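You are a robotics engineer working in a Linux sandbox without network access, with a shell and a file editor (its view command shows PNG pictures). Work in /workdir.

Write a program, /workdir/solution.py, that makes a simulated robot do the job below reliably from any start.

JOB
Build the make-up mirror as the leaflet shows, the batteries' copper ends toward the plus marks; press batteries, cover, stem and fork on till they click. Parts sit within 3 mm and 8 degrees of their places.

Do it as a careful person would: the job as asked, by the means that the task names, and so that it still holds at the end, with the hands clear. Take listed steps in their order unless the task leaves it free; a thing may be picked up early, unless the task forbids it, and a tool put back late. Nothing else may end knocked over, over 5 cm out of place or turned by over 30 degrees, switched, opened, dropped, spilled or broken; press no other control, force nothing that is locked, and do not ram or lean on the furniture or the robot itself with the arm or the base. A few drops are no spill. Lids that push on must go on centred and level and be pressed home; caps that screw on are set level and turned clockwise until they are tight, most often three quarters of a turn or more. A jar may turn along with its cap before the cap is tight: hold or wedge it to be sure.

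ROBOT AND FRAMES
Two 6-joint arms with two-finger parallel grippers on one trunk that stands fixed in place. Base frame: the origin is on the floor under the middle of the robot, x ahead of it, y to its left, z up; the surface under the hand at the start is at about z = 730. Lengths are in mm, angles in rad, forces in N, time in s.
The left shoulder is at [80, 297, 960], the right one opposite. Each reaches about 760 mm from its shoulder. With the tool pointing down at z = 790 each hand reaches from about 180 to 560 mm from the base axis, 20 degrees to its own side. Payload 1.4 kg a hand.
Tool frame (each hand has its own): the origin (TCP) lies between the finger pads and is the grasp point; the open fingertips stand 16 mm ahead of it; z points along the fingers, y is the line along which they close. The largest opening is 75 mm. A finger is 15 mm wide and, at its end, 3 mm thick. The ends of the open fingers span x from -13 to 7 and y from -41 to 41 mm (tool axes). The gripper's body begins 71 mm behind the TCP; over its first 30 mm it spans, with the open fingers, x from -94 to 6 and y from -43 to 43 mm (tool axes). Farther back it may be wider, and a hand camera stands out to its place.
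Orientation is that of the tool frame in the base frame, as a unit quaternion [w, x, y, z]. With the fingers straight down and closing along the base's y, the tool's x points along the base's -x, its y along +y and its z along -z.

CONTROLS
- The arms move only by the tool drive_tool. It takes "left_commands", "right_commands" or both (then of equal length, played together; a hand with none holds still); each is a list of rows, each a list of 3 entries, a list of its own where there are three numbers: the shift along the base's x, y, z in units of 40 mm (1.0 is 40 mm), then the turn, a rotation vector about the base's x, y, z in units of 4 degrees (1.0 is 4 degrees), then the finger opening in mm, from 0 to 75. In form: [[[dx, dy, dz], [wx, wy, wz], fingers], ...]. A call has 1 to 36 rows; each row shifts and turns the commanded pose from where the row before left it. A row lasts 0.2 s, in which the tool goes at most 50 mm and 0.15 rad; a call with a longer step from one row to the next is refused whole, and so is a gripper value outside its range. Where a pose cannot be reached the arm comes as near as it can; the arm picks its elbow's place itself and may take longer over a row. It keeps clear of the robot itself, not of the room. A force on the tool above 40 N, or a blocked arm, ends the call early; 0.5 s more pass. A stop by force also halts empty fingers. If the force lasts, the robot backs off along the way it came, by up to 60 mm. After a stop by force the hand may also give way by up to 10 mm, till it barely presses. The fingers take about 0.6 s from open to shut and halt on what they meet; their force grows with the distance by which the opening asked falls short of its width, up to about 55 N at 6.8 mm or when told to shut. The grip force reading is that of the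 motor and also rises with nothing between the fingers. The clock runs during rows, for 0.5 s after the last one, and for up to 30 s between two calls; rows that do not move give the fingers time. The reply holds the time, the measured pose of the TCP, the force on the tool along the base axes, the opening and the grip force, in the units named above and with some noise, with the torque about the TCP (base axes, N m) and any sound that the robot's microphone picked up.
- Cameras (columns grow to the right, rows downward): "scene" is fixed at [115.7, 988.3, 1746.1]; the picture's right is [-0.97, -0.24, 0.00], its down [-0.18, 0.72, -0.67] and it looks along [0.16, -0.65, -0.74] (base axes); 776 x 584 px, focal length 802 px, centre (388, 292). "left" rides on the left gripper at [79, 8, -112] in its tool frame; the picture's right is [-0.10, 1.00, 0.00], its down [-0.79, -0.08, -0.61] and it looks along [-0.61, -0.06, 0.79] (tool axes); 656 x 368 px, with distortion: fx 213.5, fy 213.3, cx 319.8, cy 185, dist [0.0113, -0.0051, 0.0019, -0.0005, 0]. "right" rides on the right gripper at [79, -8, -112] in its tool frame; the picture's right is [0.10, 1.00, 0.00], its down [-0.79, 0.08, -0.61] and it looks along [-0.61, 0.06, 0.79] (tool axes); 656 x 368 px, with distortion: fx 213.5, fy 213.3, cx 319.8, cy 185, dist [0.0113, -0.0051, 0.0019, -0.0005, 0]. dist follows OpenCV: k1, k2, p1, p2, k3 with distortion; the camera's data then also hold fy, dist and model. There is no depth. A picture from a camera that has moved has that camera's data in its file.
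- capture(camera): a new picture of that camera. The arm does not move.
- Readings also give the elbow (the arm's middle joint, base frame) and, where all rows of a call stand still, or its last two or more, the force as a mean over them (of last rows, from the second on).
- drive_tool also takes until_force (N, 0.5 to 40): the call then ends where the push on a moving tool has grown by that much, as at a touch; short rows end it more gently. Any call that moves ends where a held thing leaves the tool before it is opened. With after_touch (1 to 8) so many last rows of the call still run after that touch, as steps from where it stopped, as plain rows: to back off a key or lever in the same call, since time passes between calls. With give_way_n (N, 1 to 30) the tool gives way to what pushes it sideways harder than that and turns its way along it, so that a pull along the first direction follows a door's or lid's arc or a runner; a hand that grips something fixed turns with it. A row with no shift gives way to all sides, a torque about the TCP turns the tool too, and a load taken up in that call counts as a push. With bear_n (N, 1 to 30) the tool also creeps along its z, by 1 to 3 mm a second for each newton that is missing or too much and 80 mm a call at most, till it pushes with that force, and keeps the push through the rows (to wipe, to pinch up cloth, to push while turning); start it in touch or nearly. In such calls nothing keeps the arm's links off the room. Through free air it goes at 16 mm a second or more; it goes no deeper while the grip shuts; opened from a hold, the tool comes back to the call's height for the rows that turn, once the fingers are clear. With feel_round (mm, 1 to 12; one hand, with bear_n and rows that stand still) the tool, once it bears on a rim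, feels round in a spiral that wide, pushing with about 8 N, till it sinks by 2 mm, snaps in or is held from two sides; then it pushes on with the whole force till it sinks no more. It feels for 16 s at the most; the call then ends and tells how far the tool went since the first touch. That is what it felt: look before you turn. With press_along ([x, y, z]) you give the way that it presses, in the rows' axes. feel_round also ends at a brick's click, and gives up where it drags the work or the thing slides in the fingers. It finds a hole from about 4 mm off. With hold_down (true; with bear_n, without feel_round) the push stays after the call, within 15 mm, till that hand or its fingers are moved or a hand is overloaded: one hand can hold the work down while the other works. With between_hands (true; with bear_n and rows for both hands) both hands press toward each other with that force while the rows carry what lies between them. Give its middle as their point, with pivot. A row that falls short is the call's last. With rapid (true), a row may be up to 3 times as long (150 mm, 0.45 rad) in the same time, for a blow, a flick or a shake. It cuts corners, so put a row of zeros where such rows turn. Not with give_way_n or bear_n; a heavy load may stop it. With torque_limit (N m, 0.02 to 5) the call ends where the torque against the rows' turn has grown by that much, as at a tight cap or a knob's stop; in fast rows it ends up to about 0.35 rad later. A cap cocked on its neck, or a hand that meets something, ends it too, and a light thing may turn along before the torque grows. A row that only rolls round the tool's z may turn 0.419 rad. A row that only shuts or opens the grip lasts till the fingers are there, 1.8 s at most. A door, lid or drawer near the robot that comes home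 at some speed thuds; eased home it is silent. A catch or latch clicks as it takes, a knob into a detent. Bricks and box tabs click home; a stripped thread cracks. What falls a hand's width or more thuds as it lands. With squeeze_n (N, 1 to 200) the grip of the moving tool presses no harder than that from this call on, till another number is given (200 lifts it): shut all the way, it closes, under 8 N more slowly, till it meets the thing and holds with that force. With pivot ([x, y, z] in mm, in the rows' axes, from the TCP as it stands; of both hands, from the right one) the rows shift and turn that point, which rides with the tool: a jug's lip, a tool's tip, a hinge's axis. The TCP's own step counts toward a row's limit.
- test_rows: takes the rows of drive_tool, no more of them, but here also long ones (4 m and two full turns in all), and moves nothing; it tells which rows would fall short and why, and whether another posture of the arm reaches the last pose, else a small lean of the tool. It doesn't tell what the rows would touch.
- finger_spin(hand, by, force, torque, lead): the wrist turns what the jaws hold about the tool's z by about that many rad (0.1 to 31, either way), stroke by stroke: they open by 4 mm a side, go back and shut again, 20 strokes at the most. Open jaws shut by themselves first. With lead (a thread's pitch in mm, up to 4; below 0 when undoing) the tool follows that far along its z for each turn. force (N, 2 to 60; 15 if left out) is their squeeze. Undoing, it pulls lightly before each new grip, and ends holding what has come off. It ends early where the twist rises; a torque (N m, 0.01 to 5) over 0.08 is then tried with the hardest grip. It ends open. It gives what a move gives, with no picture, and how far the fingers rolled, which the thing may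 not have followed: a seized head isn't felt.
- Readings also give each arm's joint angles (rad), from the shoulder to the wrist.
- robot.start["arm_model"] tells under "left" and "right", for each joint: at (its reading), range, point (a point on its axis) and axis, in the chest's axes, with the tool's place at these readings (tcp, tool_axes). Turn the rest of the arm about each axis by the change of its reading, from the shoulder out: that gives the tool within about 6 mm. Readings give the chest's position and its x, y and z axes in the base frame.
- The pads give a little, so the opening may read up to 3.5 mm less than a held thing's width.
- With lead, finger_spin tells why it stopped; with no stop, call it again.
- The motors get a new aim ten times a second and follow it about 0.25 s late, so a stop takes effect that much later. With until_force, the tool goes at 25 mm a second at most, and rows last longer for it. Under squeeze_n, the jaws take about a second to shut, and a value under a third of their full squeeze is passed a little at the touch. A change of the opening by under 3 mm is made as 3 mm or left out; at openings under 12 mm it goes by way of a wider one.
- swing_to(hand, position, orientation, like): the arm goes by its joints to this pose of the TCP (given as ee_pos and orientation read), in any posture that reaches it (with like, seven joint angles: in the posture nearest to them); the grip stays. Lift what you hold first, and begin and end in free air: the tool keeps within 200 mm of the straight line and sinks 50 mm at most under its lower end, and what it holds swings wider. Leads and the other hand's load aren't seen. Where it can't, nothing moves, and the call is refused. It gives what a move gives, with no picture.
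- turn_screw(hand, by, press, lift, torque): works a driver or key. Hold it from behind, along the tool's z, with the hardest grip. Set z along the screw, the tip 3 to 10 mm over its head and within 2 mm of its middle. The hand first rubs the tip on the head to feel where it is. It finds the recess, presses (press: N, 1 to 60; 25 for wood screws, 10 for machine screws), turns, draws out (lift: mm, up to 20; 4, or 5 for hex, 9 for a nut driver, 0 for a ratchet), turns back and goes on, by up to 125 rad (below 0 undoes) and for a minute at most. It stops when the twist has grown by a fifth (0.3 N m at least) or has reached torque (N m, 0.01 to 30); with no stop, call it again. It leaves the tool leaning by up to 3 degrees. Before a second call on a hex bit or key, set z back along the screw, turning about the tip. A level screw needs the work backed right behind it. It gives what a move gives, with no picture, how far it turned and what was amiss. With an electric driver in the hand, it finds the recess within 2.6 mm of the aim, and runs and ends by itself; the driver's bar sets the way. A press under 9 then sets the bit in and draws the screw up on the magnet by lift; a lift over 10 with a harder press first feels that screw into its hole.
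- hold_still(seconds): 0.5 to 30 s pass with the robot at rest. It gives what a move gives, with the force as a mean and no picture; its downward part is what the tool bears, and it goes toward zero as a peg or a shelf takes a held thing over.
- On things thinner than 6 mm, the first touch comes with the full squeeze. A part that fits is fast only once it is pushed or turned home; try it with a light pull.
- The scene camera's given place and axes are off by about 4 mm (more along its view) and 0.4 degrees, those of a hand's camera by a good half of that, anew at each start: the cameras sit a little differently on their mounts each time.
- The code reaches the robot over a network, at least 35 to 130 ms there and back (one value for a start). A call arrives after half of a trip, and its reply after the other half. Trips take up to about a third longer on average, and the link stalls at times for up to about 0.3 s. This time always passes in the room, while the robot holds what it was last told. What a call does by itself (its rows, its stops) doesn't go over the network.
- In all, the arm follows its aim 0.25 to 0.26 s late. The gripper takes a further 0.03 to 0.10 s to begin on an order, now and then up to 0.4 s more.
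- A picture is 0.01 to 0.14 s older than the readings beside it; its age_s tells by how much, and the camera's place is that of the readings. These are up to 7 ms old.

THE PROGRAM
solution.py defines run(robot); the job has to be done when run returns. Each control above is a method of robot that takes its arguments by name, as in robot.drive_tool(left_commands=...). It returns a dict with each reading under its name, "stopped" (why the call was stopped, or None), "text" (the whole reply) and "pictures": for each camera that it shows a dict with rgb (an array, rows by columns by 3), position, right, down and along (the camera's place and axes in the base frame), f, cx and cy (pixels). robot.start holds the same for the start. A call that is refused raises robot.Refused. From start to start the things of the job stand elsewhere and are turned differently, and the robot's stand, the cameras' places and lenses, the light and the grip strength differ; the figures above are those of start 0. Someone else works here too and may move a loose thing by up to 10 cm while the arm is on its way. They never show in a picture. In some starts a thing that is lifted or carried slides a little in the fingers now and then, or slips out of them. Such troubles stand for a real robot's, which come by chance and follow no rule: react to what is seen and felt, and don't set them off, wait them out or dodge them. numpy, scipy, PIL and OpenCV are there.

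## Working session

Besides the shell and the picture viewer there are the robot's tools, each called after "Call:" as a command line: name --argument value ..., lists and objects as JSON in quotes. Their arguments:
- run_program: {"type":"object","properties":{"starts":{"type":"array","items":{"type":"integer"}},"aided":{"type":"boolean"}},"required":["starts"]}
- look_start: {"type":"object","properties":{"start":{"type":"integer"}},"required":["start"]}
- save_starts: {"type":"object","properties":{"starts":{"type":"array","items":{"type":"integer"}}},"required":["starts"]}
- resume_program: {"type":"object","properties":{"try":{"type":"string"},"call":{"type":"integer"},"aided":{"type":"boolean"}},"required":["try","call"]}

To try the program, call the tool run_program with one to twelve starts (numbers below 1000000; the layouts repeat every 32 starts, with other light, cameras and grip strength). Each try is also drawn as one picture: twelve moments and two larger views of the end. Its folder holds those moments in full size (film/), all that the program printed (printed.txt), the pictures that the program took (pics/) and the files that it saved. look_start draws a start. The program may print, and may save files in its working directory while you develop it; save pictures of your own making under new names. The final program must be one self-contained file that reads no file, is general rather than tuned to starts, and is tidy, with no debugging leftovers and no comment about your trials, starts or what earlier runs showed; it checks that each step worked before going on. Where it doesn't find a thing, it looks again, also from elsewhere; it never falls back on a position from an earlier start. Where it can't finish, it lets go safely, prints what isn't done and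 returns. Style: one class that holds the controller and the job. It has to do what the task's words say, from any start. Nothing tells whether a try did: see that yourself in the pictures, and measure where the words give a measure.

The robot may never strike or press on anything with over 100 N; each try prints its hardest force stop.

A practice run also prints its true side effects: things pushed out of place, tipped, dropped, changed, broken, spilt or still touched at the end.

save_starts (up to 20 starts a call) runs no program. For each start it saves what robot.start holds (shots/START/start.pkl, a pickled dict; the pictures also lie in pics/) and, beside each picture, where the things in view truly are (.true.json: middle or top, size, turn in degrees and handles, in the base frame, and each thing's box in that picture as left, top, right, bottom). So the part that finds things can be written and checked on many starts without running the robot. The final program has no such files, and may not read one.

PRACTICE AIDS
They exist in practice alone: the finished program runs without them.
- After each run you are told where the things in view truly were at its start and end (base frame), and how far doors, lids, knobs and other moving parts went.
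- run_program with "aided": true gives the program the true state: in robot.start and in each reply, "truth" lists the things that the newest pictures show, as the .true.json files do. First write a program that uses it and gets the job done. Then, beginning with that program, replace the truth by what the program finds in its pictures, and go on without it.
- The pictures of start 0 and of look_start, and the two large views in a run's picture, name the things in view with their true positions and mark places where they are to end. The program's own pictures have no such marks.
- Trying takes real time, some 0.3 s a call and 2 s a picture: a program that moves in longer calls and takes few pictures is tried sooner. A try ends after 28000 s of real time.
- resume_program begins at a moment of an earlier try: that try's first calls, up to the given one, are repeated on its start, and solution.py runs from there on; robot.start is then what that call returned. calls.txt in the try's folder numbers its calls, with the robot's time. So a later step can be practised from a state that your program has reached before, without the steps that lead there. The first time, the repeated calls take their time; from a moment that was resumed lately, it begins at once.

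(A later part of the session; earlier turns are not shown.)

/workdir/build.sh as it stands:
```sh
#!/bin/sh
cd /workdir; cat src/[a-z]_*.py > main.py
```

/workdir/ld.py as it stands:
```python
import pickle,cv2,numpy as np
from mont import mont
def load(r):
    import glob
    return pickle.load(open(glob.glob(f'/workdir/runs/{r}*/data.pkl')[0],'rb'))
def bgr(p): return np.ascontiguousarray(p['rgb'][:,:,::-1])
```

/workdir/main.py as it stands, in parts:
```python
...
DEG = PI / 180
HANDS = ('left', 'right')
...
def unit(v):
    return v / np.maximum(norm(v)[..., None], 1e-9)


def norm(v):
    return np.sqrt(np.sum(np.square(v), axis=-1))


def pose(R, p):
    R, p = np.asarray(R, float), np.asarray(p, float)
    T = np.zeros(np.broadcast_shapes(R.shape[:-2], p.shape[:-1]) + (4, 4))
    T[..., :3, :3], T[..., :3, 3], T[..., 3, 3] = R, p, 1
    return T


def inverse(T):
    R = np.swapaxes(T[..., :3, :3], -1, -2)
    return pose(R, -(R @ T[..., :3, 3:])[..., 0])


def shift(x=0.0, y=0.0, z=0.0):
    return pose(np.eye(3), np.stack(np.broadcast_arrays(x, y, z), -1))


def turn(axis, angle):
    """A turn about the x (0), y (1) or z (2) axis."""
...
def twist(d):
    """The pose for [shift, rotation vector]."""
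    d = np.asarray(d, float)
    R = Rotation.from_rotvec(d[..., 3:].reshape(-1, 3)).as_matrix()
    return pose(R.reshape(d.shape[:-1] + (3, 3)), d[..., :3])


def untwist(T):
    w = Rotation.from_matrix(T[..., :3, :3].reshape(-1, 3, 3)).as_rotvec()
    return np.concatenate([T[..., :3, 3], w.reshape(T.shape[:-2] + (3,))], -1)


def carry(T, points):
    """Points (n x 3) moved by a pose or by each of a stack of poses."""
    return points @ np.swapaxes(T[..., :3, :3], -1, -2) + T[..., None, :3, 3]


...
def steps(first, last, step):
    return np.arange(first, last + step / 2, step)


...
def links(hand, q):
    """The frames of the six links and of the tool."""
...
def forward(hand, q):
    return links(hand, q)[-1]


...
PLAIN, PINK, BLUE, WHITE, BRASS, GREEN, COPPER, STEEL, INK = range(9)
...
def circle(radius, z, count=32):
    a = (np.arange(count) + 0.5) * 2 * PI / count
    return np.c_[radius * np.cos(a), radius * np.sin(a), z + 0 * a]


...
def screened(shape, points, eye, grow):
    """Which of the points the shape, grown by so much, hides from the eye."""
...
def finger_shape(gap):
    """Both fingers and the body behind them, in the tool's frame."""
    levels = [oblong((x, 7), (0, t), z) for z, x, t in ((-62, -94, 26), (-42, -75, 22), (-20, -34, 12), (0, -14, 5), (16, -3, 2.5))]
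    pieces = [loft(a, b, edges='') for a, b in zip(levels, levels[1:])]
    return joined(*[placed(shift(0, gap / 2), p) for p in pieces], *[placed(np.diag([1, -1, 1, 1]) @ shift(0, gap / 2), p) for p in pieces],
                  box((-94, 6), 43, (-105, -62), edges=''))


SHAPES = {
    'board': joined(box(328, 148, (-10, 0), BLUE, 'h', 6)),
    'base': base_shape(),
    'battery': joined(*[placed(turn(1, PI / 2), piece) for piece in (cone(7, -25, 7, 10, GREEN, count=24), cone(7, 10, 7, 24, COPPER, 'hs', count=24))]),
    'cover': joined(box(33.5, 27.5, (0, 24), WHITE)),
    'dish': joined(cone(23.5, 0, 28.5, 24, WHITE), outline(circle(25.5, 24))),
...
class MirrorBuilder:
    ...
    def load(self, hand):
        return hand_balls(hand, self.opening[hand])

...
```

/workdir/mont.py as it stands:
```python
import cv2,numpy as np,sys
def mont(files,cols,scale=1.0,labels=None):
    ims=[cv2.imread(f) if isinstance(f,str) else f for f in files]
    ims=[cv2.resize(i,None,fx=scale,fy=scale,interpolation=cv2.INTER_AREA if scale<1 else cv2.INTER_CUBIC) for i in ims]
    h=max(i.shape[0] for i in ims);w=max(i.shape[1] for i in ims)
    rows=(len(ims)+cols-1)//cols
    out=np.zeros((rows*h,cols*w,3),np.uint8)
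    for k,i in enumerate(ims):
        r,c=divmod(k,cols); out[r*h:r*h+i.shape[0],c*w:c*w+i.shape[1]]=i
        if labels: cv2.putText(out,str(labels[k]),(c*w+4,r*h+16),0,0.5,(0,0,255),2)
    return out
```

Call:
run_program --starts '[23,26,2]' --aided true

```text
start 23: the program ran to its end; ended at 265 s after 128 calls; force stops 0; side effects: none; picture: runs/011_start23/film.png
truly, at the start (base frame, mm): earring dish middle [387.0, -309.0, 752.0], turned -135.0 degrees; round mirror middle [469.0, -270.0, 799.0], turned -89.0 degrees; battery middle [370.0, 105.0, 747.0], turned -67.0 degrees; battery middle [532.0, 234.0, 744.0], turned -162.0 degrees; battery cover middle [264.0, 20.0, 752.0], turned 6.0 degrees; mirror stem middle [382.0, -233.0, 754.0], turned 99.0 degrees; mirror fork middle [408.0, 261.0, 749.0], turned 74.0 degrees; mirror base middle [399.0, -47.0, 758.0], turned -89.0 degrees; blue work board middle [379.0, -47.0, 766.0], turned -89.0 degrees
truly, at the end (base frame, mm): earring dish middle [387.0, -309.0, 752.0], turned -135.0 degrees; round mirror middle [469.0, -270.0, 799.0], turned -89.0 degrees; battery middle [370.0, 105.0, 747.0], turned -67.0 degrees; battery middle [532.0, 234.0, 744.0], turned -162.0 degrees; battery cover middle [264.0, 20.0, 752.0], turned 6.0 degrees; mirror stem middle [382.0, -233.0, 754.0], turned 99.0 degrees; mirror fork middle [408.0, 261.0, 749.0], turned 74.0 degrees
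left 160 [-1.29 -0.19  0.58 -1.28 -1.1  -1.92] [-0.2   1.04  2.78  1.41  1.13  1.89]
right 233 [-0.12 -0.43  0.63 -0.82 -1.17 -1.92] [1.3  1.06 2.8  1.4  1.27 1.93]

start 26: the program ran to its end; ended at 228 s after 128 calls; force stops 0; side effects: none; picture: runs/011_start26/film.png
truly, at the start (base frame, mm): earring dish middle [676.0, -139.0, 752.0], turned -86.0 degrees; round mirror middle [617.0, -115.0, 799.0], turned -88.0 degrees; battery middle [373.0, 380.0, 747.0], turned -30.0 degrees; battery middle [675.0, 315.0, 744.0], turned 164.0 degrees; battery cover middle [399.0, 118.0, 752.0], turned -88.0 degrees; mirror stem middle [390.0, -104.0, 750.0], turned 117.0 degrees; mirror fork middle [584.0, 359.0, 751.0], turned 96.0 degrees; blue work board middle [524.0, 107.0, 766.0], turned -88.0 degrees; mirror base middle [544.0, 107.0, 758.0], turned -88.0 degrees
truly, at the end (base frame, mm): earring dish middle [676.0, -139.0, 752.0], turned -86.0 degrees; round mirror middle [617.0, -115.0, 799.0], turned -88.0 degrees; battery middle [373.0, 380.0, 747.0], turned -30.0 degrees; battery middle [675.0, 315.0, 744.0], turned 164.0 degrees; battery cover middle [399.0, 118.0, 752.0], turned -88.0 degrees; mirror stem middle [390.0, -104.0, 750.0], turned 117.0 degrees; mirror fork middle [584.0, 359.0, 751.0], turned 96.0 degrees
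left 152 [-1.06 -0.13  0.55 -1.25 -1.21 -1.92] [0.24 1.05 2.7  1.41 1.3  1.93]
right 71 [ 0.32  0.21  0.55 -0.84 -1.19 -1.88] [1.23 1.11 2.3  1.38 0.73 1.9 ]

start 2: the program ran to its end; ended at 242 s after 128 calls; force stops 0; side effects: none; picture: runs/011_start2/film.png
truly, at the start (base frame, mm): earring dish middle [262.0, -217.0, 752.0], turned 79.0 degrees; round mirror middle [445.0, -153.0, 799.0], turned -89.0 degrees; battery middle [209.0, 253.0, 747.0], turned 17.0 degrees; battery middle [468.0, 133.0, 747.0], turned 41.0 degrees; battery cover middle [260.0, 339.0, 752.0], turned -176.0 degrees; mirror stem middle [385.0, -149.0, 754.0], turned 70.0 degrees; mirror fork middle [487.0, 315.0, 749.0], turned -15.0 degrees; mirror base middle [375.0, 70.0, 758.0], turned -89.0 degrees; blue work board middle [355.0, 70.0, 766.0], turned -89.0 degrees
truly, at the end (base frame, mm): earring dish middle [262.0, -217.0, 752.0], turned 79.0 degrees; round mirror middle [445.0, -153.0, 799.0], turned -89.0 degrees; battery middle [209.0, 253.0, 747.0], turned 17.0 degrees; battery middle [468.0, 133.0, 747.0], turned 41.0 degrees; battery cover middle [260.0, 339.0, 752.0], turned -176.0 degrees; mirror stem middle [385.0, -149.0, 754.0], turned 70.0 degrees; mirror fork middle [487.0, 315.0, 749.0], turned -15.0 degrees
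left 282 [-1.3  -0.87  0.65 -0.7  -1.21 -1.93] [0.23 0.96 2.78 1.41 1.23 1.88]
right 176 [ 0.16 -0.26  0.61 -1.26 -0.89 -1.93] [1.3  1.02 2.77 1.41 1.22 1.92]
```

```bash
cd /workdir; cat > t9.py <<'E'
import pickle,json,numpy as np,cv2
from main import *
from vis import project,campose
def truth(s):
    T={}
    for c in ('scene','left','right'):
        for t in json.load(open(f'shots/{s}/pics/000_{c}.true.json'))['things']: T[(t['name'],tuple(t['centre']))]=t
    return list(T.values())
if __name__=='__main__':
  for s in range(32):
    d=pickle.load(open(f'shots/{s}/start.pkl','rb'));out=f'{s:2d}'
    for h in HANDS:
        p=d['pictures'][h];im=cv2.GaussianBlur(p['rgb'][:170].astype(float),(0,0),2).reshape(-1,3);S=im.sum(1)+1
        w=(im[:,0]-im[:,2])/S;g=(im[:,1]-(im[:,0]+im[:,2])/2)/S
        def med(m): return np.median(im[m],0).round().astype(int) if m.sum()>800 else None
        flat=p['rgb'][:170].astype(float)-cv2.GaussianBlur(p['rgb'][:170].astype(float),(0,0),2)
        out+=f"  | mat {str(med((w<-.07)&(S>250))):14s} wood {str(med((w>.1)&(S>300))):14s} noise {np.median(np.abs(flat)):.1f}"
    print(out)
E
python3 t9.py
```

```text
 0  | mat [152 183 214]  wood [254 220 154]  noise 1.5  | mat [129 155 181]  wood [244 198 141]  noise 1.7
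 1  | mat [118 147 171]  wood [216 181 131]  noise 2.4  | mat [119 151 178]  wood [245 205 147]  noise 1.7
 2  | mat [130 154 175]  wood [235 196 138]  noise 1.6  | mat [138 169 200]  wood [224 190 133]  noise 1.5
 3  | mat [112 141 160]  wood [206 167 109]  noise 1.5  | mat [113 146 166]  wood [219 187 131]  noise 2.6
 4  | mat [148 187 212]  wood [233 206 154]  noise 1.6  | mat [141 183 203]  wood [212 189 136]  noise 2.4
 5  | mat [140 162 179]  wood [254 212 149]  noise 1.6  | mat [152 180 203]  wood [242 207 149]  noise 1.5
 6  | mat None           wood [197 178 135]  noise 1.4  | mat [126 163 184]  wood [190 170 128]  noise 1.6
 7  | mat [123 165 206]  wood [225 198 153]  noise 2.2  | mat [103 137 172]  wood [219 180 130]  noise 1.6
 8  | mat [124 160 194]  wood [230 194 142]  noise 1.7  | mat [128 162 194]  wood [234 188 129]  noise 1.3
 9  | mat [117 143 159]  wood [200 158  99]  noise 1.4  | mat [122 146 162]  wood [214 168 110]  noise 2.3
10  | mat [149 182 203]  wood [234 204 149]  noise 2.0  | mat [141 165 182]  wood [221 175 114]  noise 1.7
11  | mat [124 152 177]  wood [228 192 137]  noise 1.3  | mat [122 144 162]  wood [216 173 120]  noise 2.0
12  | mat None           wood [247 202 141]  noise 1.7  | mat None           wood [243 203 144]  noise 1.4
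13  | mat [125 163 189]  wood [222 183 124]  noise 1.6  | mat [115 142 163]  wood [189 145  93]  noise 1.3
14  | mat [120 154 179]  wood [213 176 120]  noise 1.7  | mat [112 147 172]  wood [225 188 129]  noise 1.2
15  | mat [123 140 155]  wood [203 160 105]  noise 1.6  | mat [123 140 154]  wood [209 169 112]  noise 1.7
16  | mat [152 194 222]  wood [244 213 154]  noise 2.1  | mat [115 141 164]  wood [202 169 123]  noise 2.0
17  | mat [146 182 208]  wood [223 191 142]  noise 1.2  | mat [136 168 194]  wood [229 194 143]  noise 1.3
18  | mat [134 171 200]  wood [238 201 148]  noise 2.7  | mat [138 179 211]  wood [234 205 154]  noise 2.0
19  | mat [104 142 182]  wood [187 154 113]  noise 1.5  | mat [ 99 135 174]  wood [194 162 118]  noise 1.8
20  | mat [ 97 120 133]  wood [157 128  81]  noise 1.4  | mat None           wood [227 192 125]  noise 2.4
21  | mat [106 137 160]  wood [191 161 113]  noise 2.4  | mat [128 161 187]  wood [228 186 126]  noise 1.5
22  | mat [132 160 179]  wood [216 174 117]  noise 1.5  | mat [127 158 178]  wood [215 178 118]  noise 1.6
23  | mat [133 165 185]  wood [221 191 136]  noise 2.6  | mat [139 177 200]  wood [237 210 148]  noise 2.4
24  | mat [139 173 202]  wood [249 213 156]  noise 2.2  | mat [146 177 201]  wood [221 187 137]  noise 1.7
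25  | mat [140 163 176]  wood [230 193 138]  noise 1.5  | mat [158 190 203]  wood [228 191 123]  noise 1.5
26  | mat [137 163 179]  wood [235 186 119]  noise 2.5  | mat [137 161 178]  wood [220 175 112]  noise 2.5
27  | mat [122 157 185]  wood [230 195 140]  noise 1.9  | mat [148 177 199]  wood [254 217 159]  noise 1.0
28  | mat [110 142 165]  wood [204 169 116]  noise 1.3  | mat [116 148 174]  wood [210 164 107]  noise 2.1
29  | mat [115 133 147]  wood [214 166 111]  noise 2.1  | mat [135 159 179]  wood [219 177 120]  noise 1.5
30  | mat [101 126 153]  wood [199 152 105]  noise 2.3  | mat [ 95 119 145]  wood [202 162 109]  noise 1.7
31  | mat [135 162 176]  wood [246 196 125]  noise 1.4  | mat [137 166 183]  wood [237 188 118]  noise 1.4
```

```bash
cd /workdir; python3 - <<'E'
from ld import *
ims=[]
for s in (23,26,2):
    d=load(f'011_start{s}')
    ims+=[bgr(d['pics'][k])[::-1,::-1] for k in (0,7,15,31,40,50)]
cv2.imwrite('v/a.png',mont(ims,3,0.8))
E
```

```text
(no output)
```

View /workdir/v/a.png

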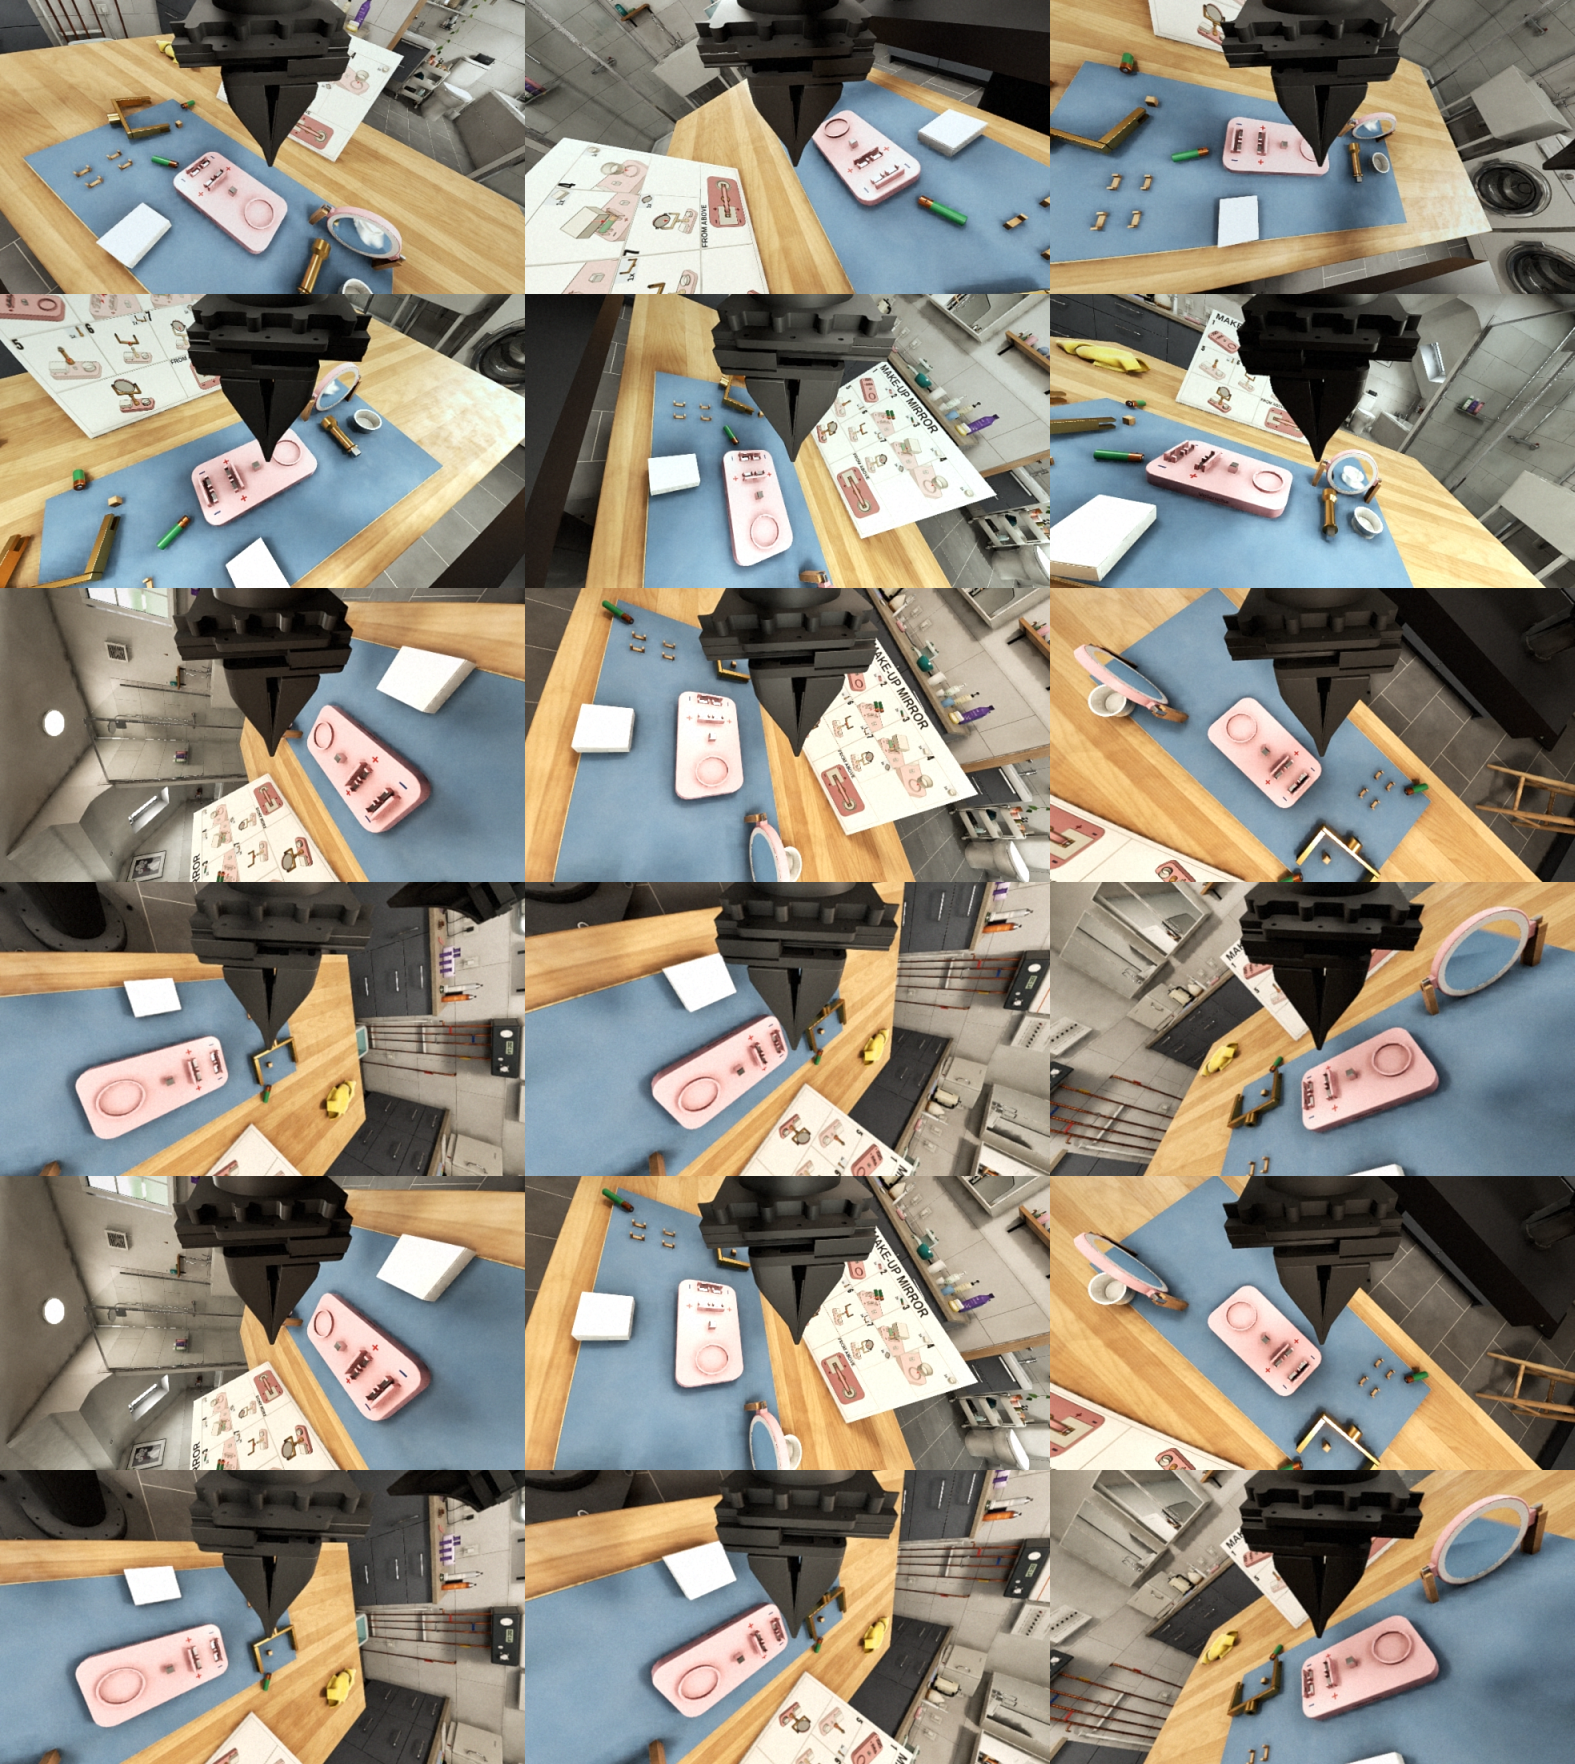

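```bash
cd /workdir; sed -i "s#runs/{r}\*/data.pkl#runs/{r}{\"\" if \"start\" in r else \"*\"}/data.pkl#" ld.py; cat > src/c_vision.py <<'E'

# ---------------------------------------------------------------- pictures
# A view holds a picture, its lens, the camera's pose in the room and, as screens, the shapes that block its sight.

def ramp(x, zero, one):
    return np.clip((x - zero) / (one - zero), 0, 1)


def material_maps(image):
    """How much each pixel looks like each material."""
    r, g, b = np.moveaxis(image, -1, 0)
    total = r + g + b
    warm, green = (r - b) / (total + 0.1), (g - (r + b) / 2) / (total + 0.1)
    lit = ramp(total, 0.45, 0.9)
    blue = ramp(warm, -0.02, -0.09) * ramp(green, 0.08, 0.04)
    wood = ramp(warm, 0.07, 0.13) * ramp(green, -0.025, -0.005)
    maps = {BLUE: blue, PINK: (1 - blue) * (1 - wood) * lit, WHITE: ramp(np.abs(warm), 0.09, 0.04) * ramp(total, 0.9, 1.4),
            BRASS: ramp(warm, 0.2, 0.28), GREEN: ramp(green, 0.05, 0.12) * ramp(warm, 0.1, 0.03), COPPER: ramp(warm, 0.15, 0.25) * ramp(green, 0.0, -0.03)}
    return {material: m.astype(np.float32) for material, m in maps.items()}


def make_view(picture, camera):
    image = cv2.GaussianBlur(np.asarray(picture['rgb'], np.float32) / 255, (0, 0), 0.6)
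    return Record(image=image, maps=material_maps(image), camera=camera, screens=[], dist=picture['dist'],
                  focal=np.array([picture['f'], picture['fy']]), centre=np.array([picture['cx'], picture['cy']]))


def project(view, points):
    """Pixels of points that are given in the camera's frame."""
    x, y = np.moveaxis(points[..., :2] / np.maximum(points[..., 2:], 1e-3), -1, 0)
    k1, k2, p1, p2, k3 = view.dist
    r = np.minimum(x * x + y * y, 4.0)
    gain = 1 + r * (k1 + r * (k2 + r * k3))
    bent = np.stack([x * gain + 2 * p1 * x * y + p2 * (r + 2 * x * x), y * gain + p1 * (r + 2 * y * y) + 2 * p2 * x * y], -1)
    return bent * view.focal + view.centre


def in_picture(view, points, border=3):
    pixels = project(view, points)
    return (points[..., 2] > 20) & ((pixels > border) & (pixels < np.array(view.image.shape[1::-1]) - 1 - border)).all(-1)


def sample(image, pixels):
    pixels = pixels.astype(np.float32)
    return cv2.remap(image, pixels[..., 0], pixels[..., 1], cv2.INTER_LINEAR, borderMode=cv2.BORDER_REPLICATE)


def unscreened(view, points, but=None):
    """Which points, given in the camera's frame, no screen of the view hides; that named by but is left out."""
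    free = np.ones(len(points), bool)
    for name, shape, T, grow in view.screens:
        if name != but and free.any():
            back = inverse(T) @ view.camera
            local = carry(back, points[free])
            middle, rays = (shape.low + shape.high) / 2 - back[:3, 3], unit(local - back[:3, 3])
            near = norm(np.cross(rays, middle)) < norm(shape.high - shape.low) / 2 + grow
            free[np.flatnonzero(free)[near]] = ~screened(shape, local[near], back[:3, 3], grow)
    return free


def visible_bits(view, name, shape, M):
    """The bits of edge that show when the shape has the pose M in the camera's frame, about one for every two pixels."""
    eye = inverse(M)[:3, 3]
    bits = shape.bits
    rays = unit(eye - bits[:, :3])
    a, b = (rays * bits[:, 6:9]).sum(1), (rays * bits[:, 9:12]).sum(1)
    bend = (bits[:, 6:9] * bits[:, 9:12]).sum(1)
    rim = a * b < 0
    i = np.flatnonzero(rim | (((bend < 0.85) | (bend > 0.99999)) & (a > 0) & (b > 0)))
    i = i[in_picture(view, carry(M, bits[i, :3]))]
    points = carry(M, bits[i, :3])
    pixels = project(view, points)
    along = (project(view, points + 0.1 * bits[i, 3:6] @ M[:3, :3].T) - pixels) * 10
    run = np.cumsum(np.minimum(norm(along) * bits[i, 13], 6))
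    keep = np.flatnonzero(np.diff(run // 2, prepend=0) > 0)
    length = np.diff(run[keep], prepend=0)
    free = ~screened(shape, bits[i[keep], :3], eye, -0.25)
    free[free] = unscreened(view, points[keep[free]], name)
    keep, i = keep[free], i[keep[free]]
    across = unit(along[keep])[:, ::-1] * (1, -1)
    outward = project(view, points[keep] + 0.1 * (bits[i, 6:9] + bits[i, 9:12]) @ M[:3, :3].T) - pixels[keep]
    flat = np.abs(a[i] - b[i])
    edge_on = np.where((a[i] * np.abs(b[i]) < -b[i] * np.abs(a[i]))[:, None], 0, 0) * flat[:, None]
    normal = unit(np.abs(b[i])[:, None] * bits[i, 6:9] + np.abs(a[i])[:, None] * bits[i, 9:12]) + edge_on
    outward = project(view, points[keep] + 0.1 * normal @ M[:3, :3].T) - pixels[keep]
    across *= np.where((across * outward).sum(1) < 0, -1, 1)[:, None]
    return Record(local=bits[i, :3], points=points[keep], pixels=pixels[keep], across=across, rim=rim[i],
                  material=bits[i, 12].astype(int), length=length[free])


def edge_evidence(view, seen, offsets):
    """For each bit and each offset across it: the colour step there, and how well it fits the bit, from 0 to 1."""
    pitch = offsets[1] - offsets[0]
    near, far = max(1, round(1 / pitch)), max(1, round(2.5 / pitch))
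    wide = offsets[0] + pitch * np.arange(-far, len(offsets) + far)
    pixels = seen.pixels[:, None] + wide[:, None] * seen.across[:, None]
    beside = seen.across[:, None, ::-1] * (1, -1)
    colours = sum(sample(view.image, pixels + k * beside) for k in (-1, 0, 1)) / 3

    def rise(profile, span):
        return profile[:, far + span:len(wide) - far + span] - profile[:, far - span:len(wide) - far - span]

    step = norm(rise(colours, near))
    strength = 1 - np.exp(-np.maximum(step - 0.02, 0) / 0.15)
    fit = 0.45 * strength
    for material, likeness in view.maps.items():
        mine = seen.rim & (seen.material == material)
        if mine.any():
            fit[mine] = strength[mine] * np.maximum(0.35 - 0.65 * rise(sample(likeness, pixels[mine]), far), 0)
    return step, fit


def gather(terms, D, reach, pitch):
    """Stacks the evidence of all terms about the pose D, with how each bit moves across itself as D is twisted."""
    offsets = steps(-reach, reach, pitch)
    rows = []
    for view, name, shape, before, after in terms:
        seen = visible_bits(view, name, shape, before @ D @ after)
        if len(seen.local):
            pull = np.stack([((project(view, seen.points + 0.1 * axis) - seen.pixels) * seen.across).sum(1) * 10
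                             for axis in (before @ D)[:3, :3].T], 1)
            rows.append((np.c_[pull, np.cross(carry(after, seen.local), pull)], np.minimum(seen.length, 3) / 3, seen.rim,
                         *edge_evidence(view, seen, offsets)))
    if not rows:
        return None
    J, weight, rim, step, fit = (np.concatenate(column) for column in zip(*rows))
    return Record(J=J, weight=weight, rim=rim, step=step, fit=fit, offsets=offsets)


def search(found, prior, gone, random):
    """The twist that best lays the bits on the evidence, found by breeding random tries."""
    pick = random.permutation(len(found.J))[:350]
    J, weight = found.J[pick], found.weight[pick] * min(1.0, 60 / found.weight[pick].sum())
    pitch, reach = found.offsets[1] - found.offsets[0], found.offsets[-1]
    moved = (J.T * weight) @ J / weight.sum()
    best = np.zeros((1, 6))
    for spread, brood, keep in ((0.4, 1200, 40), (0.2, 20, 30), (0.1, 20, 16), (0.05, 25, 8), (0.025, 30, 1)):
        blur = max(0.4 * spread * reach / pitch, 0.6)
        table = cv2.GaussianBlur(cv2.dilate(found.fit[pick], np.ones((1, int(blur) * 2 + 1))), (0, 1), blur)
        table = np.pad(table, ((0, 0), (1, 1)), constant_values=table.mean()) * weight[:, None]
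        root = np.linalg.cholesky(np.linalg.inv(3 * moved / (spread * reach) ** 2 + prior * (0.4 / spread)))
        tries = np.vstack([best, np.repeat(best, brood, 0) + random.normal(size=(len(best) * brood, 6)) @ root.T])
        columns = np.clip(np.rint((tries @ J.T + reach) / pitch).astype(int) + 1, 0, table.shape[1] - 1)
        score = table[np.arange(len(J)), columns].sum(1) - 0.5 * (((tries + gone) @ prior) * (tries + gone)).sum(1)
        best = tries[np.argsort(-score)[:keep]]
    return best[0]


def polish(found, prior, gone):
    """The twist that draws the bits onto their nearest fitting colour steps, and the information that these give."""
    a, b, c = found.step[:, :-2], found.step[:, 1:-1], found.step[:, 2:]
    peak = (b >= a) & (b > c)
    reach, pitch = found.offsets[-1], found.offsets[1] - found.offsets[0]
    at = np.where(peak, found.offsets[1:-1] + pitch * 0.5 * (a - c) / np.minimum(a - 2 * b + c, -1e-6), 0)
    merit = peak * found.fit[:, 1:-1]
    choice = np.arange(len(at)), (merit * np.exp(-(at / reach) ** 2 * 1.5)).argmax(1)
    at, d = at[choice], np.zeros(6)
    for scale in (reach / 2, reach / 4, 0.5, 0.5):
        weight = found.weight * merit[choice] / (1 + ((at - found.J @ d) / scale) ** 2)
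        information = (found.J.T * weight) @ found.J
        d = np.linalg.solve(information + prior, found.J.T @ (weight * at) - prior @ gone)
    hits = merit[choice] * np.exp(-0.5 * ((at - found.J @ d) / 0.7) ** 2)
    return d, information, hits


def register(terms, spread, random):
    """Fits one pose D to the pictures, given that it lies about so far (6 values or a covariance) from none.

    A term (view, name, shape, before, after) says that the shape shows at before @ D @ after in the view's camera.
    The result's score is the mean fit of the outline, from 0 to 1, and its support the count of bits that were seen."""
    cover = np.diag(np.square(spread)) if np.ndim(spread) == 1 else spread
    prior, D = np.linalg.inv(cover), np.eye(4)
    nothing = Record(pose=D, score=0.0, support=0.0, information=np.zeros((6, 6)))
    found = gather(terms, D, 1, 1)
    if found is None:
        return nothing
    reach = np.clip(2.8 * np.sqrt(np.percentile(((found.J @ cover) * found.J).sum(1), 80)), 4, 60)
    while reach >= 4 and found is not None:
        D = D @ twist(search(gather(terms, D, round(reach), 1.0), prior, untwist(D), random))
        found, reach = gather(terms, D, 1, 1), reach / 3
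    for reach in (3, 2, 2):
        found = gather(terms, D, reach, 0.5)
        if found is None:
            return nothing
        d, information, hits = polish(found, prior, untwist(D))
        D = D @ twist(d)
    worth = found.weight * np.where(found.rim, 1, 0.45)
    return Record(pose=D, score=(hits * found.weight).sum() / worth.sum(), support=found.weight.sum(), information=information)

E
python3 - <<'E'
import re
s=open('/workdir/src/c_vision.py').read()
a=s.index("    outward = project(view, points[keep] + 0.1 * (bits[i, 6:9]");b=s.index("    outward = project(view, points[keep] + 0.1 * normal")
s=s[:a]+"    normal = unit(np.abs(b[i])[:, None] * bits[i, 6:9] + np.abs(a[i])[:, None] * bits[i, 9:12])\n"+s[b:]
open('/workdir/src/c_vision.py','w').write(s)
E
./build.sh
cat > dv.py <<'E'
from main import *
from ld import *
import json
def given(p):
    U,_,V=np.linalg.svd(np.array([p['right'],p['down'],p['along']]).T); return pose(U@V,p['position'])
def truth(s):
    T={}
    for c in ('scene','left','right'):
        for t in json.load(open(f'/workdir/shots/{s%32}/pics/000_{c}.true.json'))['things']: T[(t['name'],tuple(t['centre']))]=t
    return list(T.values())
def draw(view,items,k=2,crop=None,at=None):
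    im=cv2.resize((view.image[:,:,::-1]*255).astype(np.uint8),None,fx=k,fy=k,interpolation=cv2.INTER_CUBIC);c=None
    for name,shape,T,col in items:
        s=visible_bits(view,name,shape,inverse(view.camera)@T);u=(s.pixels+.5)*k-.5
        if c is None and len(u): c=(u.min(0)+u.max(0))/2
        for x,y in u: cv2.circle(im,(int(x*16),int(y*16)),11,col,-1,cv2.LINE_AA,4)
    if at is not None: c=project(view,carry(inverse(view.camera),np.array([at],float)))[0]*k
    if crop:
        if c is None: c=np.array(im.shape[1::-1])/2
        c=np.clip(c,0,np.array(im.shape[1::-1]))
        im=cv2.getRectSubPix(im,crop,(float(round(c[0])),float(round(c[1]))))
    return np.ascontiguousarray(im[::-1,::-1])
def save(ims,cols,scale=1,labels=None,name='a'): cv2.imwrite(f'/workdir/v/{name}.png',mont(ims,cols,scale,labels))
np.set_printoptions(suppress=True,precision=2,linewidth=170)
E
cat > t10.py <<'E'
from dv import *
import time
rng=np.random.default_rng(0);out={};ims=[]
for st in (23,26,2):
    d=load(f'011_start{st}');b=[t for t in truth(st) if t['name']=='mirror base'][0]
    B=shift(*b['centre'][:2],740)@turn(2,b['yaw']*DEG);rec=[];t=time.time()
    for k,p in enumerate(d['pics']):
        v=make_view(p,given(p));v.screens=[('hand',finger_shape(0),p['T'],3)]
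        Ci=inverse(v.camera)
        terms=[(v,'base',SHAPES['base'],np.eye(4),Ci@B),(v,'board',SHAPES['board'],np.eye(4),Ci@B@shift(0,-20))]
        r=register(terms,[8,8,8,.04,.04,.04],rng)
        C=v.camera@inverse(r.pose)
        rec.append(dict(h=p['h'],q=p['q'],qc=p['qc'],q0=p['q0'],C=C,C0=v.camera,T=p['T'],info=r.information,score=r.score))
        if k%20==3: v.screens=[('hand',finger_shape(0),C@Ci@p['T'],3)];v.camera=C;ims.append(draw(v,[('base',SHAPES['base'],B,(0,0,255)),('board',SHAPES['board'],B@shift(0,-20),(0,0,255))],1))
    print(st,(time.time()-t)/60,np.array([r['score'] for r in rec]))
    out[st]=(B,rec)
pickle.dump(out,open('v/cal.pkl','wb'));save(ims,3,.9)
E
python3 t10.py
```

```text
23 0.15885299841562908 [0.55 0.55 0.55 0.52 0.55 0.6  0.56 0.51 0.54 0.57 0.59 0.6  0.53 0.58 0.54 0.57 0.59 0.58 0.54 0.54 0.58 0.62 0.63 0.58 0.58 0.6  0.54 0.55 0.65 0.53 0.58 0.6  0.56
 0.62 0.63 0.57 0.6  0.54 0.57 0.55 0.59 0.56 0.61 0.59 0.62 0.58 0.56 0.61 0.57 0.61 0.54 0.6  0.69 0.56 0.62 0.57 0.64 0.57 0.53 0.57]
26 0.15676222244898477 [0.5  0.53 0.5  0.5  0.58 0.53 0.64 0.55 0.51 0.53 0.52 0.54 0.51 0.55 0.55 0.59 0.51 0.54 0.53 0.52 0.47 0.52 0.6  0.59 0.51 0.54 0.6  0.53 0.56 0.48 0.49 0.5  0.51
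 0.47 0.51 0.5  0.45 0.48 0.47 0.51 0.52 0.5  0.54 0.51 0.49 0.46 0.51 0.48 0.51 0.45 0.48 0.46 0.47 0.49 0.49 0.47 0.5  0.48 0.49 0.4 ]
2 0.1660768747329712 [0.52 0.6  0.57 0.58 0.56 0.59 0.55 0.64 0.49 0.56 0.5  0.6  0.51 0.59 0.56 0.6  0.56 0.59 0.54 0.58 0.55 0.61 0.55 0.56 0.54 0.55 0.55 0.55 0.62 0.51 0.5  0.55 0.5
 0.43 0.54 0.47 0.49 0.48 0.62 0.52 0.57 0.48 0.43 0.48 0.48 0.5  0.51 0.44 0.51 0.48 0.61 0.6  0.53 0.53 0.5  0.5  0.47 0.47 0.5  0.43]
```

View /workdir/v/a.png

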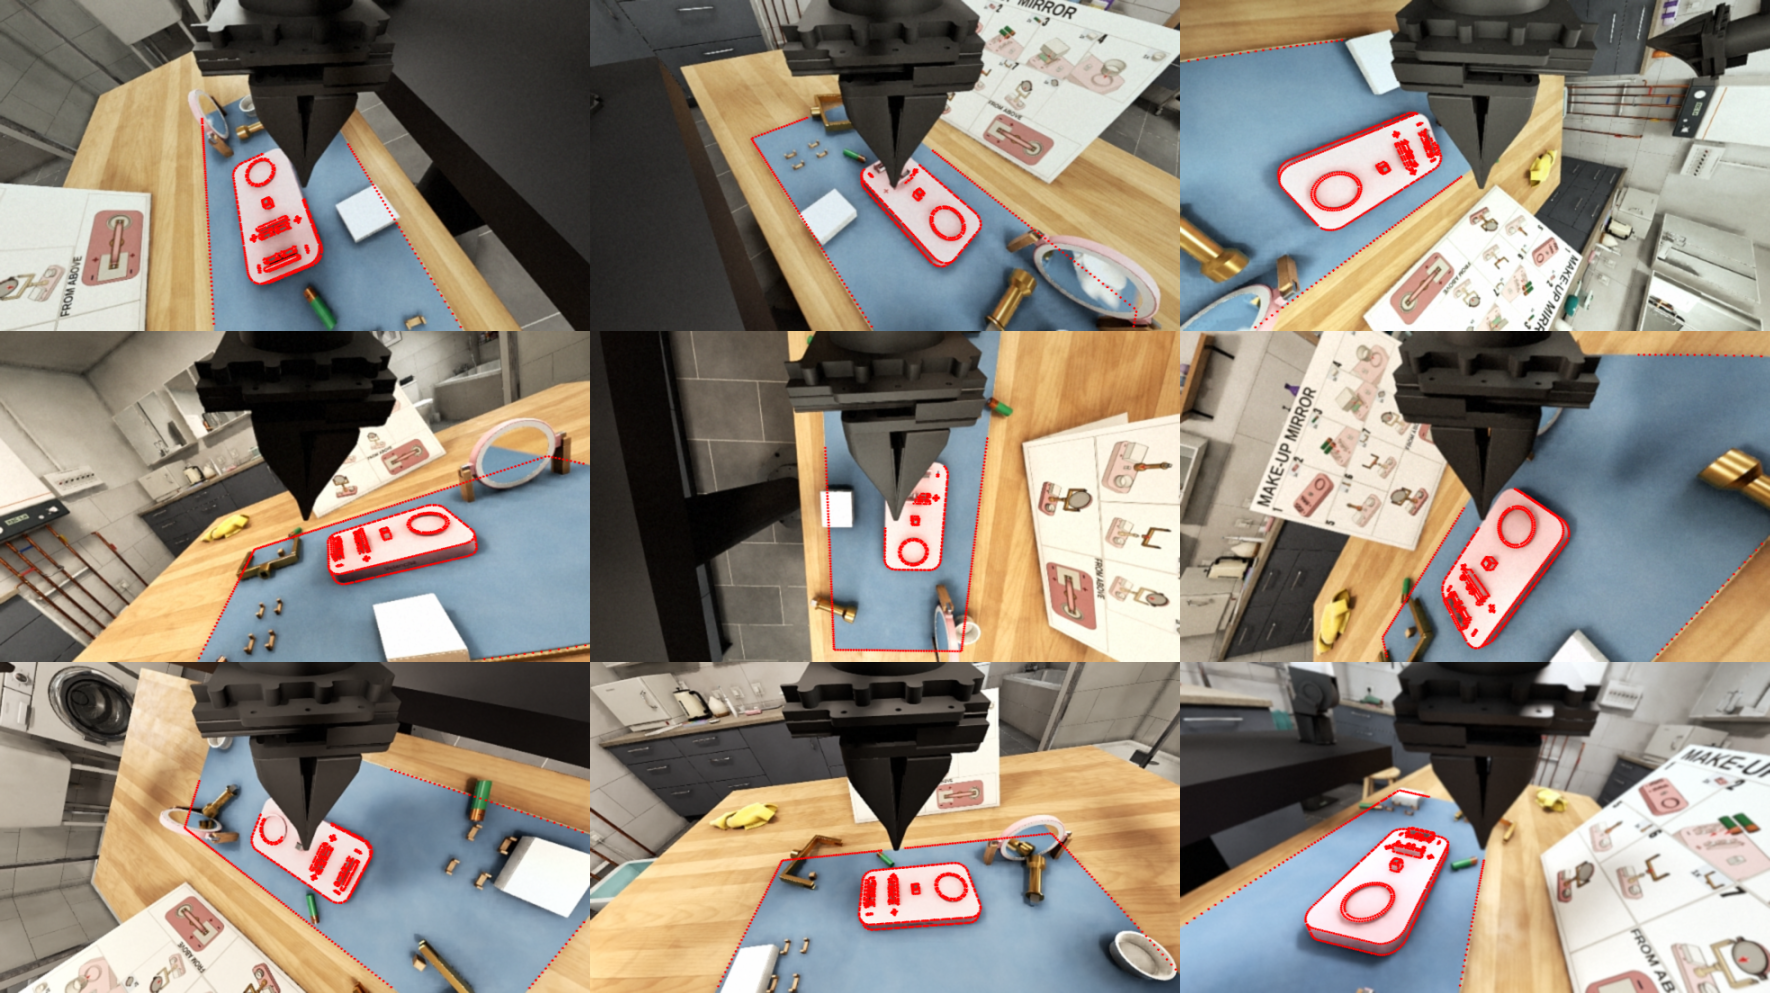

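```bash
cd /workdir; cat > t11.py <<'E'
from dv import *
from scipy.optimize import least_squares
out=pickle.load(open('v/cal.pkl','rb'))
def grav(h,q):
    F=links(h,q);tau=np.zeros(q.shape)
    ms=[(1,(0,0,132),1.47),(2,(120,0,55),0.98),(3,(20,0,-60),0.47),(4,(0,0,-30),.4),(6,(-40,0,-85),.8)]
    for k,c,m in ms:
        p=carry(F[k],np.array([c],float))[...,0,:]
        for j in range(min(k+1,6)):
            tau[...,j]+=(np.cross(p-F[j][...,:3,3],[0,0,-9.81*m])*F[j][...,:3,JOINT_AXES[j]]).sum(-1)/1000
    return tau
def setup(st,h):
    B,rec=out[st];R=[r for r in rec if r['h']==h]
    g=lambda k:np.array([r[k] for r in R])
    mount=twist(untwist(inverse(g('T'))@g('C0')).mean(0)*[1,1,1,0,0,0])@pose((inverse(g('T'))@g('C0'))[0,:3,:3],[0,0,0])
    return B,g('q'),g('qc'),g('q0'),g('C'),mount
if __name__=='__main__':
  for st in out:
    for h in HANDS:
        B,q,qc,q0,C,mount=setup(st,h);tau=grav(h,q)
        feats={'off':np.ones_like(q),'sag':tau/np.array([1,10,5,1,1,1]),'sgn':np.tanh(tau/0.05),'dir':np.sign(qc-q0),'lag':np.clip((qc-q)/DEG,-2,2),'lin':q-q.mean(0),'s':np.sin(q),'c':np.cos(q)}
        def res(x,use):
            dq=sum(x[12+6*i:18+6*i]*feats[u] for i,u in enumerate(use))*DEG
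            P=twist(x[:6]*[1,1,1,DEG,DEG,DEG]);P=B@P@inverse(B)
            F=P@forward(h,q+dq)@mount@twist(x[6:12]*[1,1,1,DEG,DEG,DEG])
            e=untwist(inverse(F)@C)*[1,1,1,250,250,250]
            return e
        e=res(np.zeros(18),['off']);print(st,h,'raw',e.std(0),e.mean(0))
        for use in (['off'],['off','sag'],['off','dir'],['off','sgn'],['off','sag','sgn'],['off','sag','lin'],['off','sag','sgn','dir'],['off','sag','sgn','s','c']):
            n=12+6*len(use);sg=np.r_[1,1,.3,.02,.02,.4,2,2,2,.3,.3,.3,[2.]*(n-12)]
            r=least_squares(lambda x:np.r_[res(x,use).ravel()/.5,x/sg],np.zeros(n),loss='soft_l1',f_scale=3)
            print('  ',use,res(r.x,use).std(0), '' if len(use)!=3 or use[2]!='sgn' else r.x.reshape(-1,6))
E
python3 t11.py
```

```text
23 left raw [3.7  4.3  3.05 2.17 4.32 2.79] [-1.39 -2.5  -3.9  -1.02  1.62 -4.11]
   ['off'] [0.95 0.91 0.97 0.56 0.89 0.78] 
   ['off', 'sag'] [0.83 0.84 0.89 0.61 0.64 0.75] 
   ['off', 'dir'] [0.9  0.91 0.91 0.56 0.84 0.67] 
   ['off', 'sgn'] [0.92 0.91 0.97 0.56 0.88 0.71] 
   ['off', 'sag', 'sgn'] [0.83 0.84 0.89 0.61 0.64 0.75] [[-3.19 -3.66  0.25  0.38  0.11  0.26]
 [ 1.63 -2.21 -0.94  0.22 -0.   -0.14]
 [-0.21 -0.5   0.13 -1.3  -0.29  1.12]
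 [-0.    0.78 -0.12  0.42  0.38  0.21]
 [ 0.   -0.5   0.13  0.02  0.02  0.1 ]]
   ['off', 'sag', 'lin'] [0.86 0.83 0.85 0.6  0.63 0.68] 
   ['off', 'sag', 'sgn', 'dir'] [0.79 0.85 0.84 0.55 0.61 0.6 ] 
   ['off', 'sag', 'sgn', 's', 'c'] [0.79 0.78 0.89 0.59 0.57 0.7 ] 
23 right raw [2.37 1.78 1.87 3.   4.78 2.64] [ 3.3  -0.69  1.18 -1.08 -4.86  1.98]
   ['off'] [0.68 1.03 0.83 0.75 0.95 0.89] 
   ['off', 'sag'] [0.67 1.04 0.81 0.68 0.84 0.72] 
   ['off', 'dir'] [0.63 0.67 0.74 0.53 0.85 0.61] 
   ['off', 'sgn'] [0.68 1.02 0.89 0.68 0.77 0.84] 
   ['off', 'sag', 'sgn'] [0.68 1.03 0.85 0.67 0.77 0.75] [[-1.15  3.09 -0.02  0.34 -0.31  0.5 ]
 [ 0.94 -0.5   0.03 -0.34 -0.02 -0.04]
 [-0.43 -0.1  -0.03  1.   -0.46 -1.27]
 [-0.    0.16  0.21  0.19  0.14 -0.1 ]
 [-0.   -0.1  -0.03  0.12 -0.02 -0.  ]]
   ['off', 'sag', 'lin'] [0.65 1.   0.82 0.74 0.84 0.73] 
   ['off', 'sag', 'sgn', 'dir'] [0.64 0.67 0.78 0.45 0.62 0.54] 
   ['off', 'sag', 'sgn', 's', 'c'] [0.65 0.88 0.89 0.8  0.65 0.86] 
26 left raw [3.49 2.11 2.04 2.72 4.89 3.14] [ 1.49  1.4  -5.76 -2.1   2.02 -1.92]
   ['off'] [0.76 1.06 0.89 0.58 0.94 0.71] 
   ['off', 'sag'] [0.7  1.03 0.91 0.61 0.84 0.65] 
   ['off', 'dir'] [0.78 0.95 0.87 0.49 0.84 0.63] 
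   ['off', 'sgn'] [0.75 1.06 0.9  0.57 0.88 0.69] 
   ['off', 'sag', 'sgn'] [0.7  1.04 0.91 0.61 0.84 0.63] [[-1.34 -5.79  0.32  0.04  0.07 -0.06]
 [ 2.36  0.   -2.55 -0.07  0.17 -0.02]
 [ 0.29 -0.24 -0.17 -1.5  -0.61  0.35]
 [-0.    0.22  0.34  0.17 -0.12 -0.11]
 [ 0.   -0.24 -0.17  0.16  0.06  0.08]]
   ['off', 'sag', 'lin'] [0.71 1.02 0.9  0.61 0.84 0.64] 
   ['off', 'sag', 'sgn', 'dir'] [0.73 0.93 0.9  0.54 0.77 0.59] 
   ['off', 'sag', 'sgn', 's', 'c'] [0.68 1.03 0.85 0.58 0.82 0.61] 
26 right raw [2.9  2.15 2.94 3.14 5.35 3.55] [ 4.54 -0.63  2.29  1.03 -7.6   5.68]
   ['off'] [0.73 1.05 1.32 0.78 0.71 0.82] 
   ['off', 'sag'] [0.74 1.   1.26 0.72 0.8  0.67] 
   ['off', 'dir'] [0.73 0.95 1.15 0.69 0.68 0.77] 
   ['off', 'sgn'] [0.74 1.05 1.25 0.76 0.76 0.74] 
   ['off', 'sag', 'sgn'] [0.74 1.01 1.25 0.7  0.8  0.66] [[-0.87  1.47 -0.02  0.13 -0.25  0.29]
 [ 1.55 -0.15  0.59 -0.07 -0.02 -0.05]
 [-0.4   0.33 -0.34  0.5  -0.36 -2.12]
 [ 0.   -0.41  0.67  0.19  0.05  0.09]
 [-0.    0.33 -0.34  0.5   0.1   0.08]]
   ['off', 'sag', 'lin'] [0.72 1.01 1.2  0.73 0.8  0.64] 
   ['off', 'sag', 'sgn', 'dir'] [0.71 0.93 1.08 0.69 0.71 0.65] 
   ['off', 'sag', 'sgn', 's', 'c'] [0.76 1.02 1.22 0.72 0.64 0.66] 
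2 left raw [1.97 2.01 2.02 2.32 4.81 2.36] [ 0.35 -1.65  0.2   2.18  4.21 -2.21]
   ['off'] [0.98 1.05 0.76 0.58 1.14 0.83] 
   ['off', 'sag'] [0.96 1.06 0.8  0.55 1.01 0.76] 
   ['off', 'dir'] [0.89 0.86 0.75 0.57 1.03 0.77] 
   ['off', 'sgn'] [0.92 1.04 0.75 0.6  1.06 0.74] 
   ['off', 'sag', 'sgn'] [0.94 1.06 0.78 0.55 0.99 0.72] [[ 0.98  2.68  0.07  0.18  0.07 -0.56]
 [ 2.32 -1.   -0.07  0.08  0.24  0.01]
 [ 0.16  0.01  0.26  0.84  0.74  1.39]
 [ 0.   -0.   -0.35  0.27 -0.27 -0.26]
 [-0.    0.01  0.26  0.1   0.13 -0.12]]
   ['off', 'sag', 'lin'] [0.97 1.08 0.81 0.5  1.   0.77] 
   ['off', 'sag', 'sgn', 'dir'] [0.84 0.86 0.78 0.5  0.94 0.72] 
   ['off', 'sag', 'sgn', 's', 'c'] [0.83 0.97 0.77 0.52 0.95 0.72] 
2 right raw [ 6.26  9.17  6.47  5.81 13.63  8.58] [ 2.11 -2.45  4.47  3.26 -3.72  1.11]
   ['off'] [0.95 1.08 1.25 0.85 0.97 0.65] 
   ['off', 'sag'] [0.89 1.04 1.17 0.81 0.82 0.69] 
   ['off', 'dir'] [0.84 1.08 1.11 0.88 0.91 0.5 ] 
   ['off', 'sgn'] [0.9  1.07 1.17 0.81 0.96 0.65] 
   ['off', 'sag', 'sgn'] [0.88 1.05 1.17 0.81 0.83 0.68] [[-3.27  7.18 -0.2   0.48 -0.32  1.09]
 [ 2.03 -1.31  1.37  0.08 -0.12 -0.2 ]
 [-1.41  0.    0.07  3.08  0.6  -0.64]
 [-0.    0.16  0.17  0.27  0.36 -0.16]
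 [-0.    0.    0.07  0.25  0.05  0.05]]
   ['off', 'sag', 'lin'] [0.83 1.05 1.16 0.8  0.81 0.63] 
   ['off', 'sag', 'sgn', 'dir'] [0.77 1.04 1.08 0.83 0.83 0.48] 
   ['off', 'sag', 'sgn', 's', 'c'] [0.77 1.09 1.1  0.85 0.84 0.61] 
```

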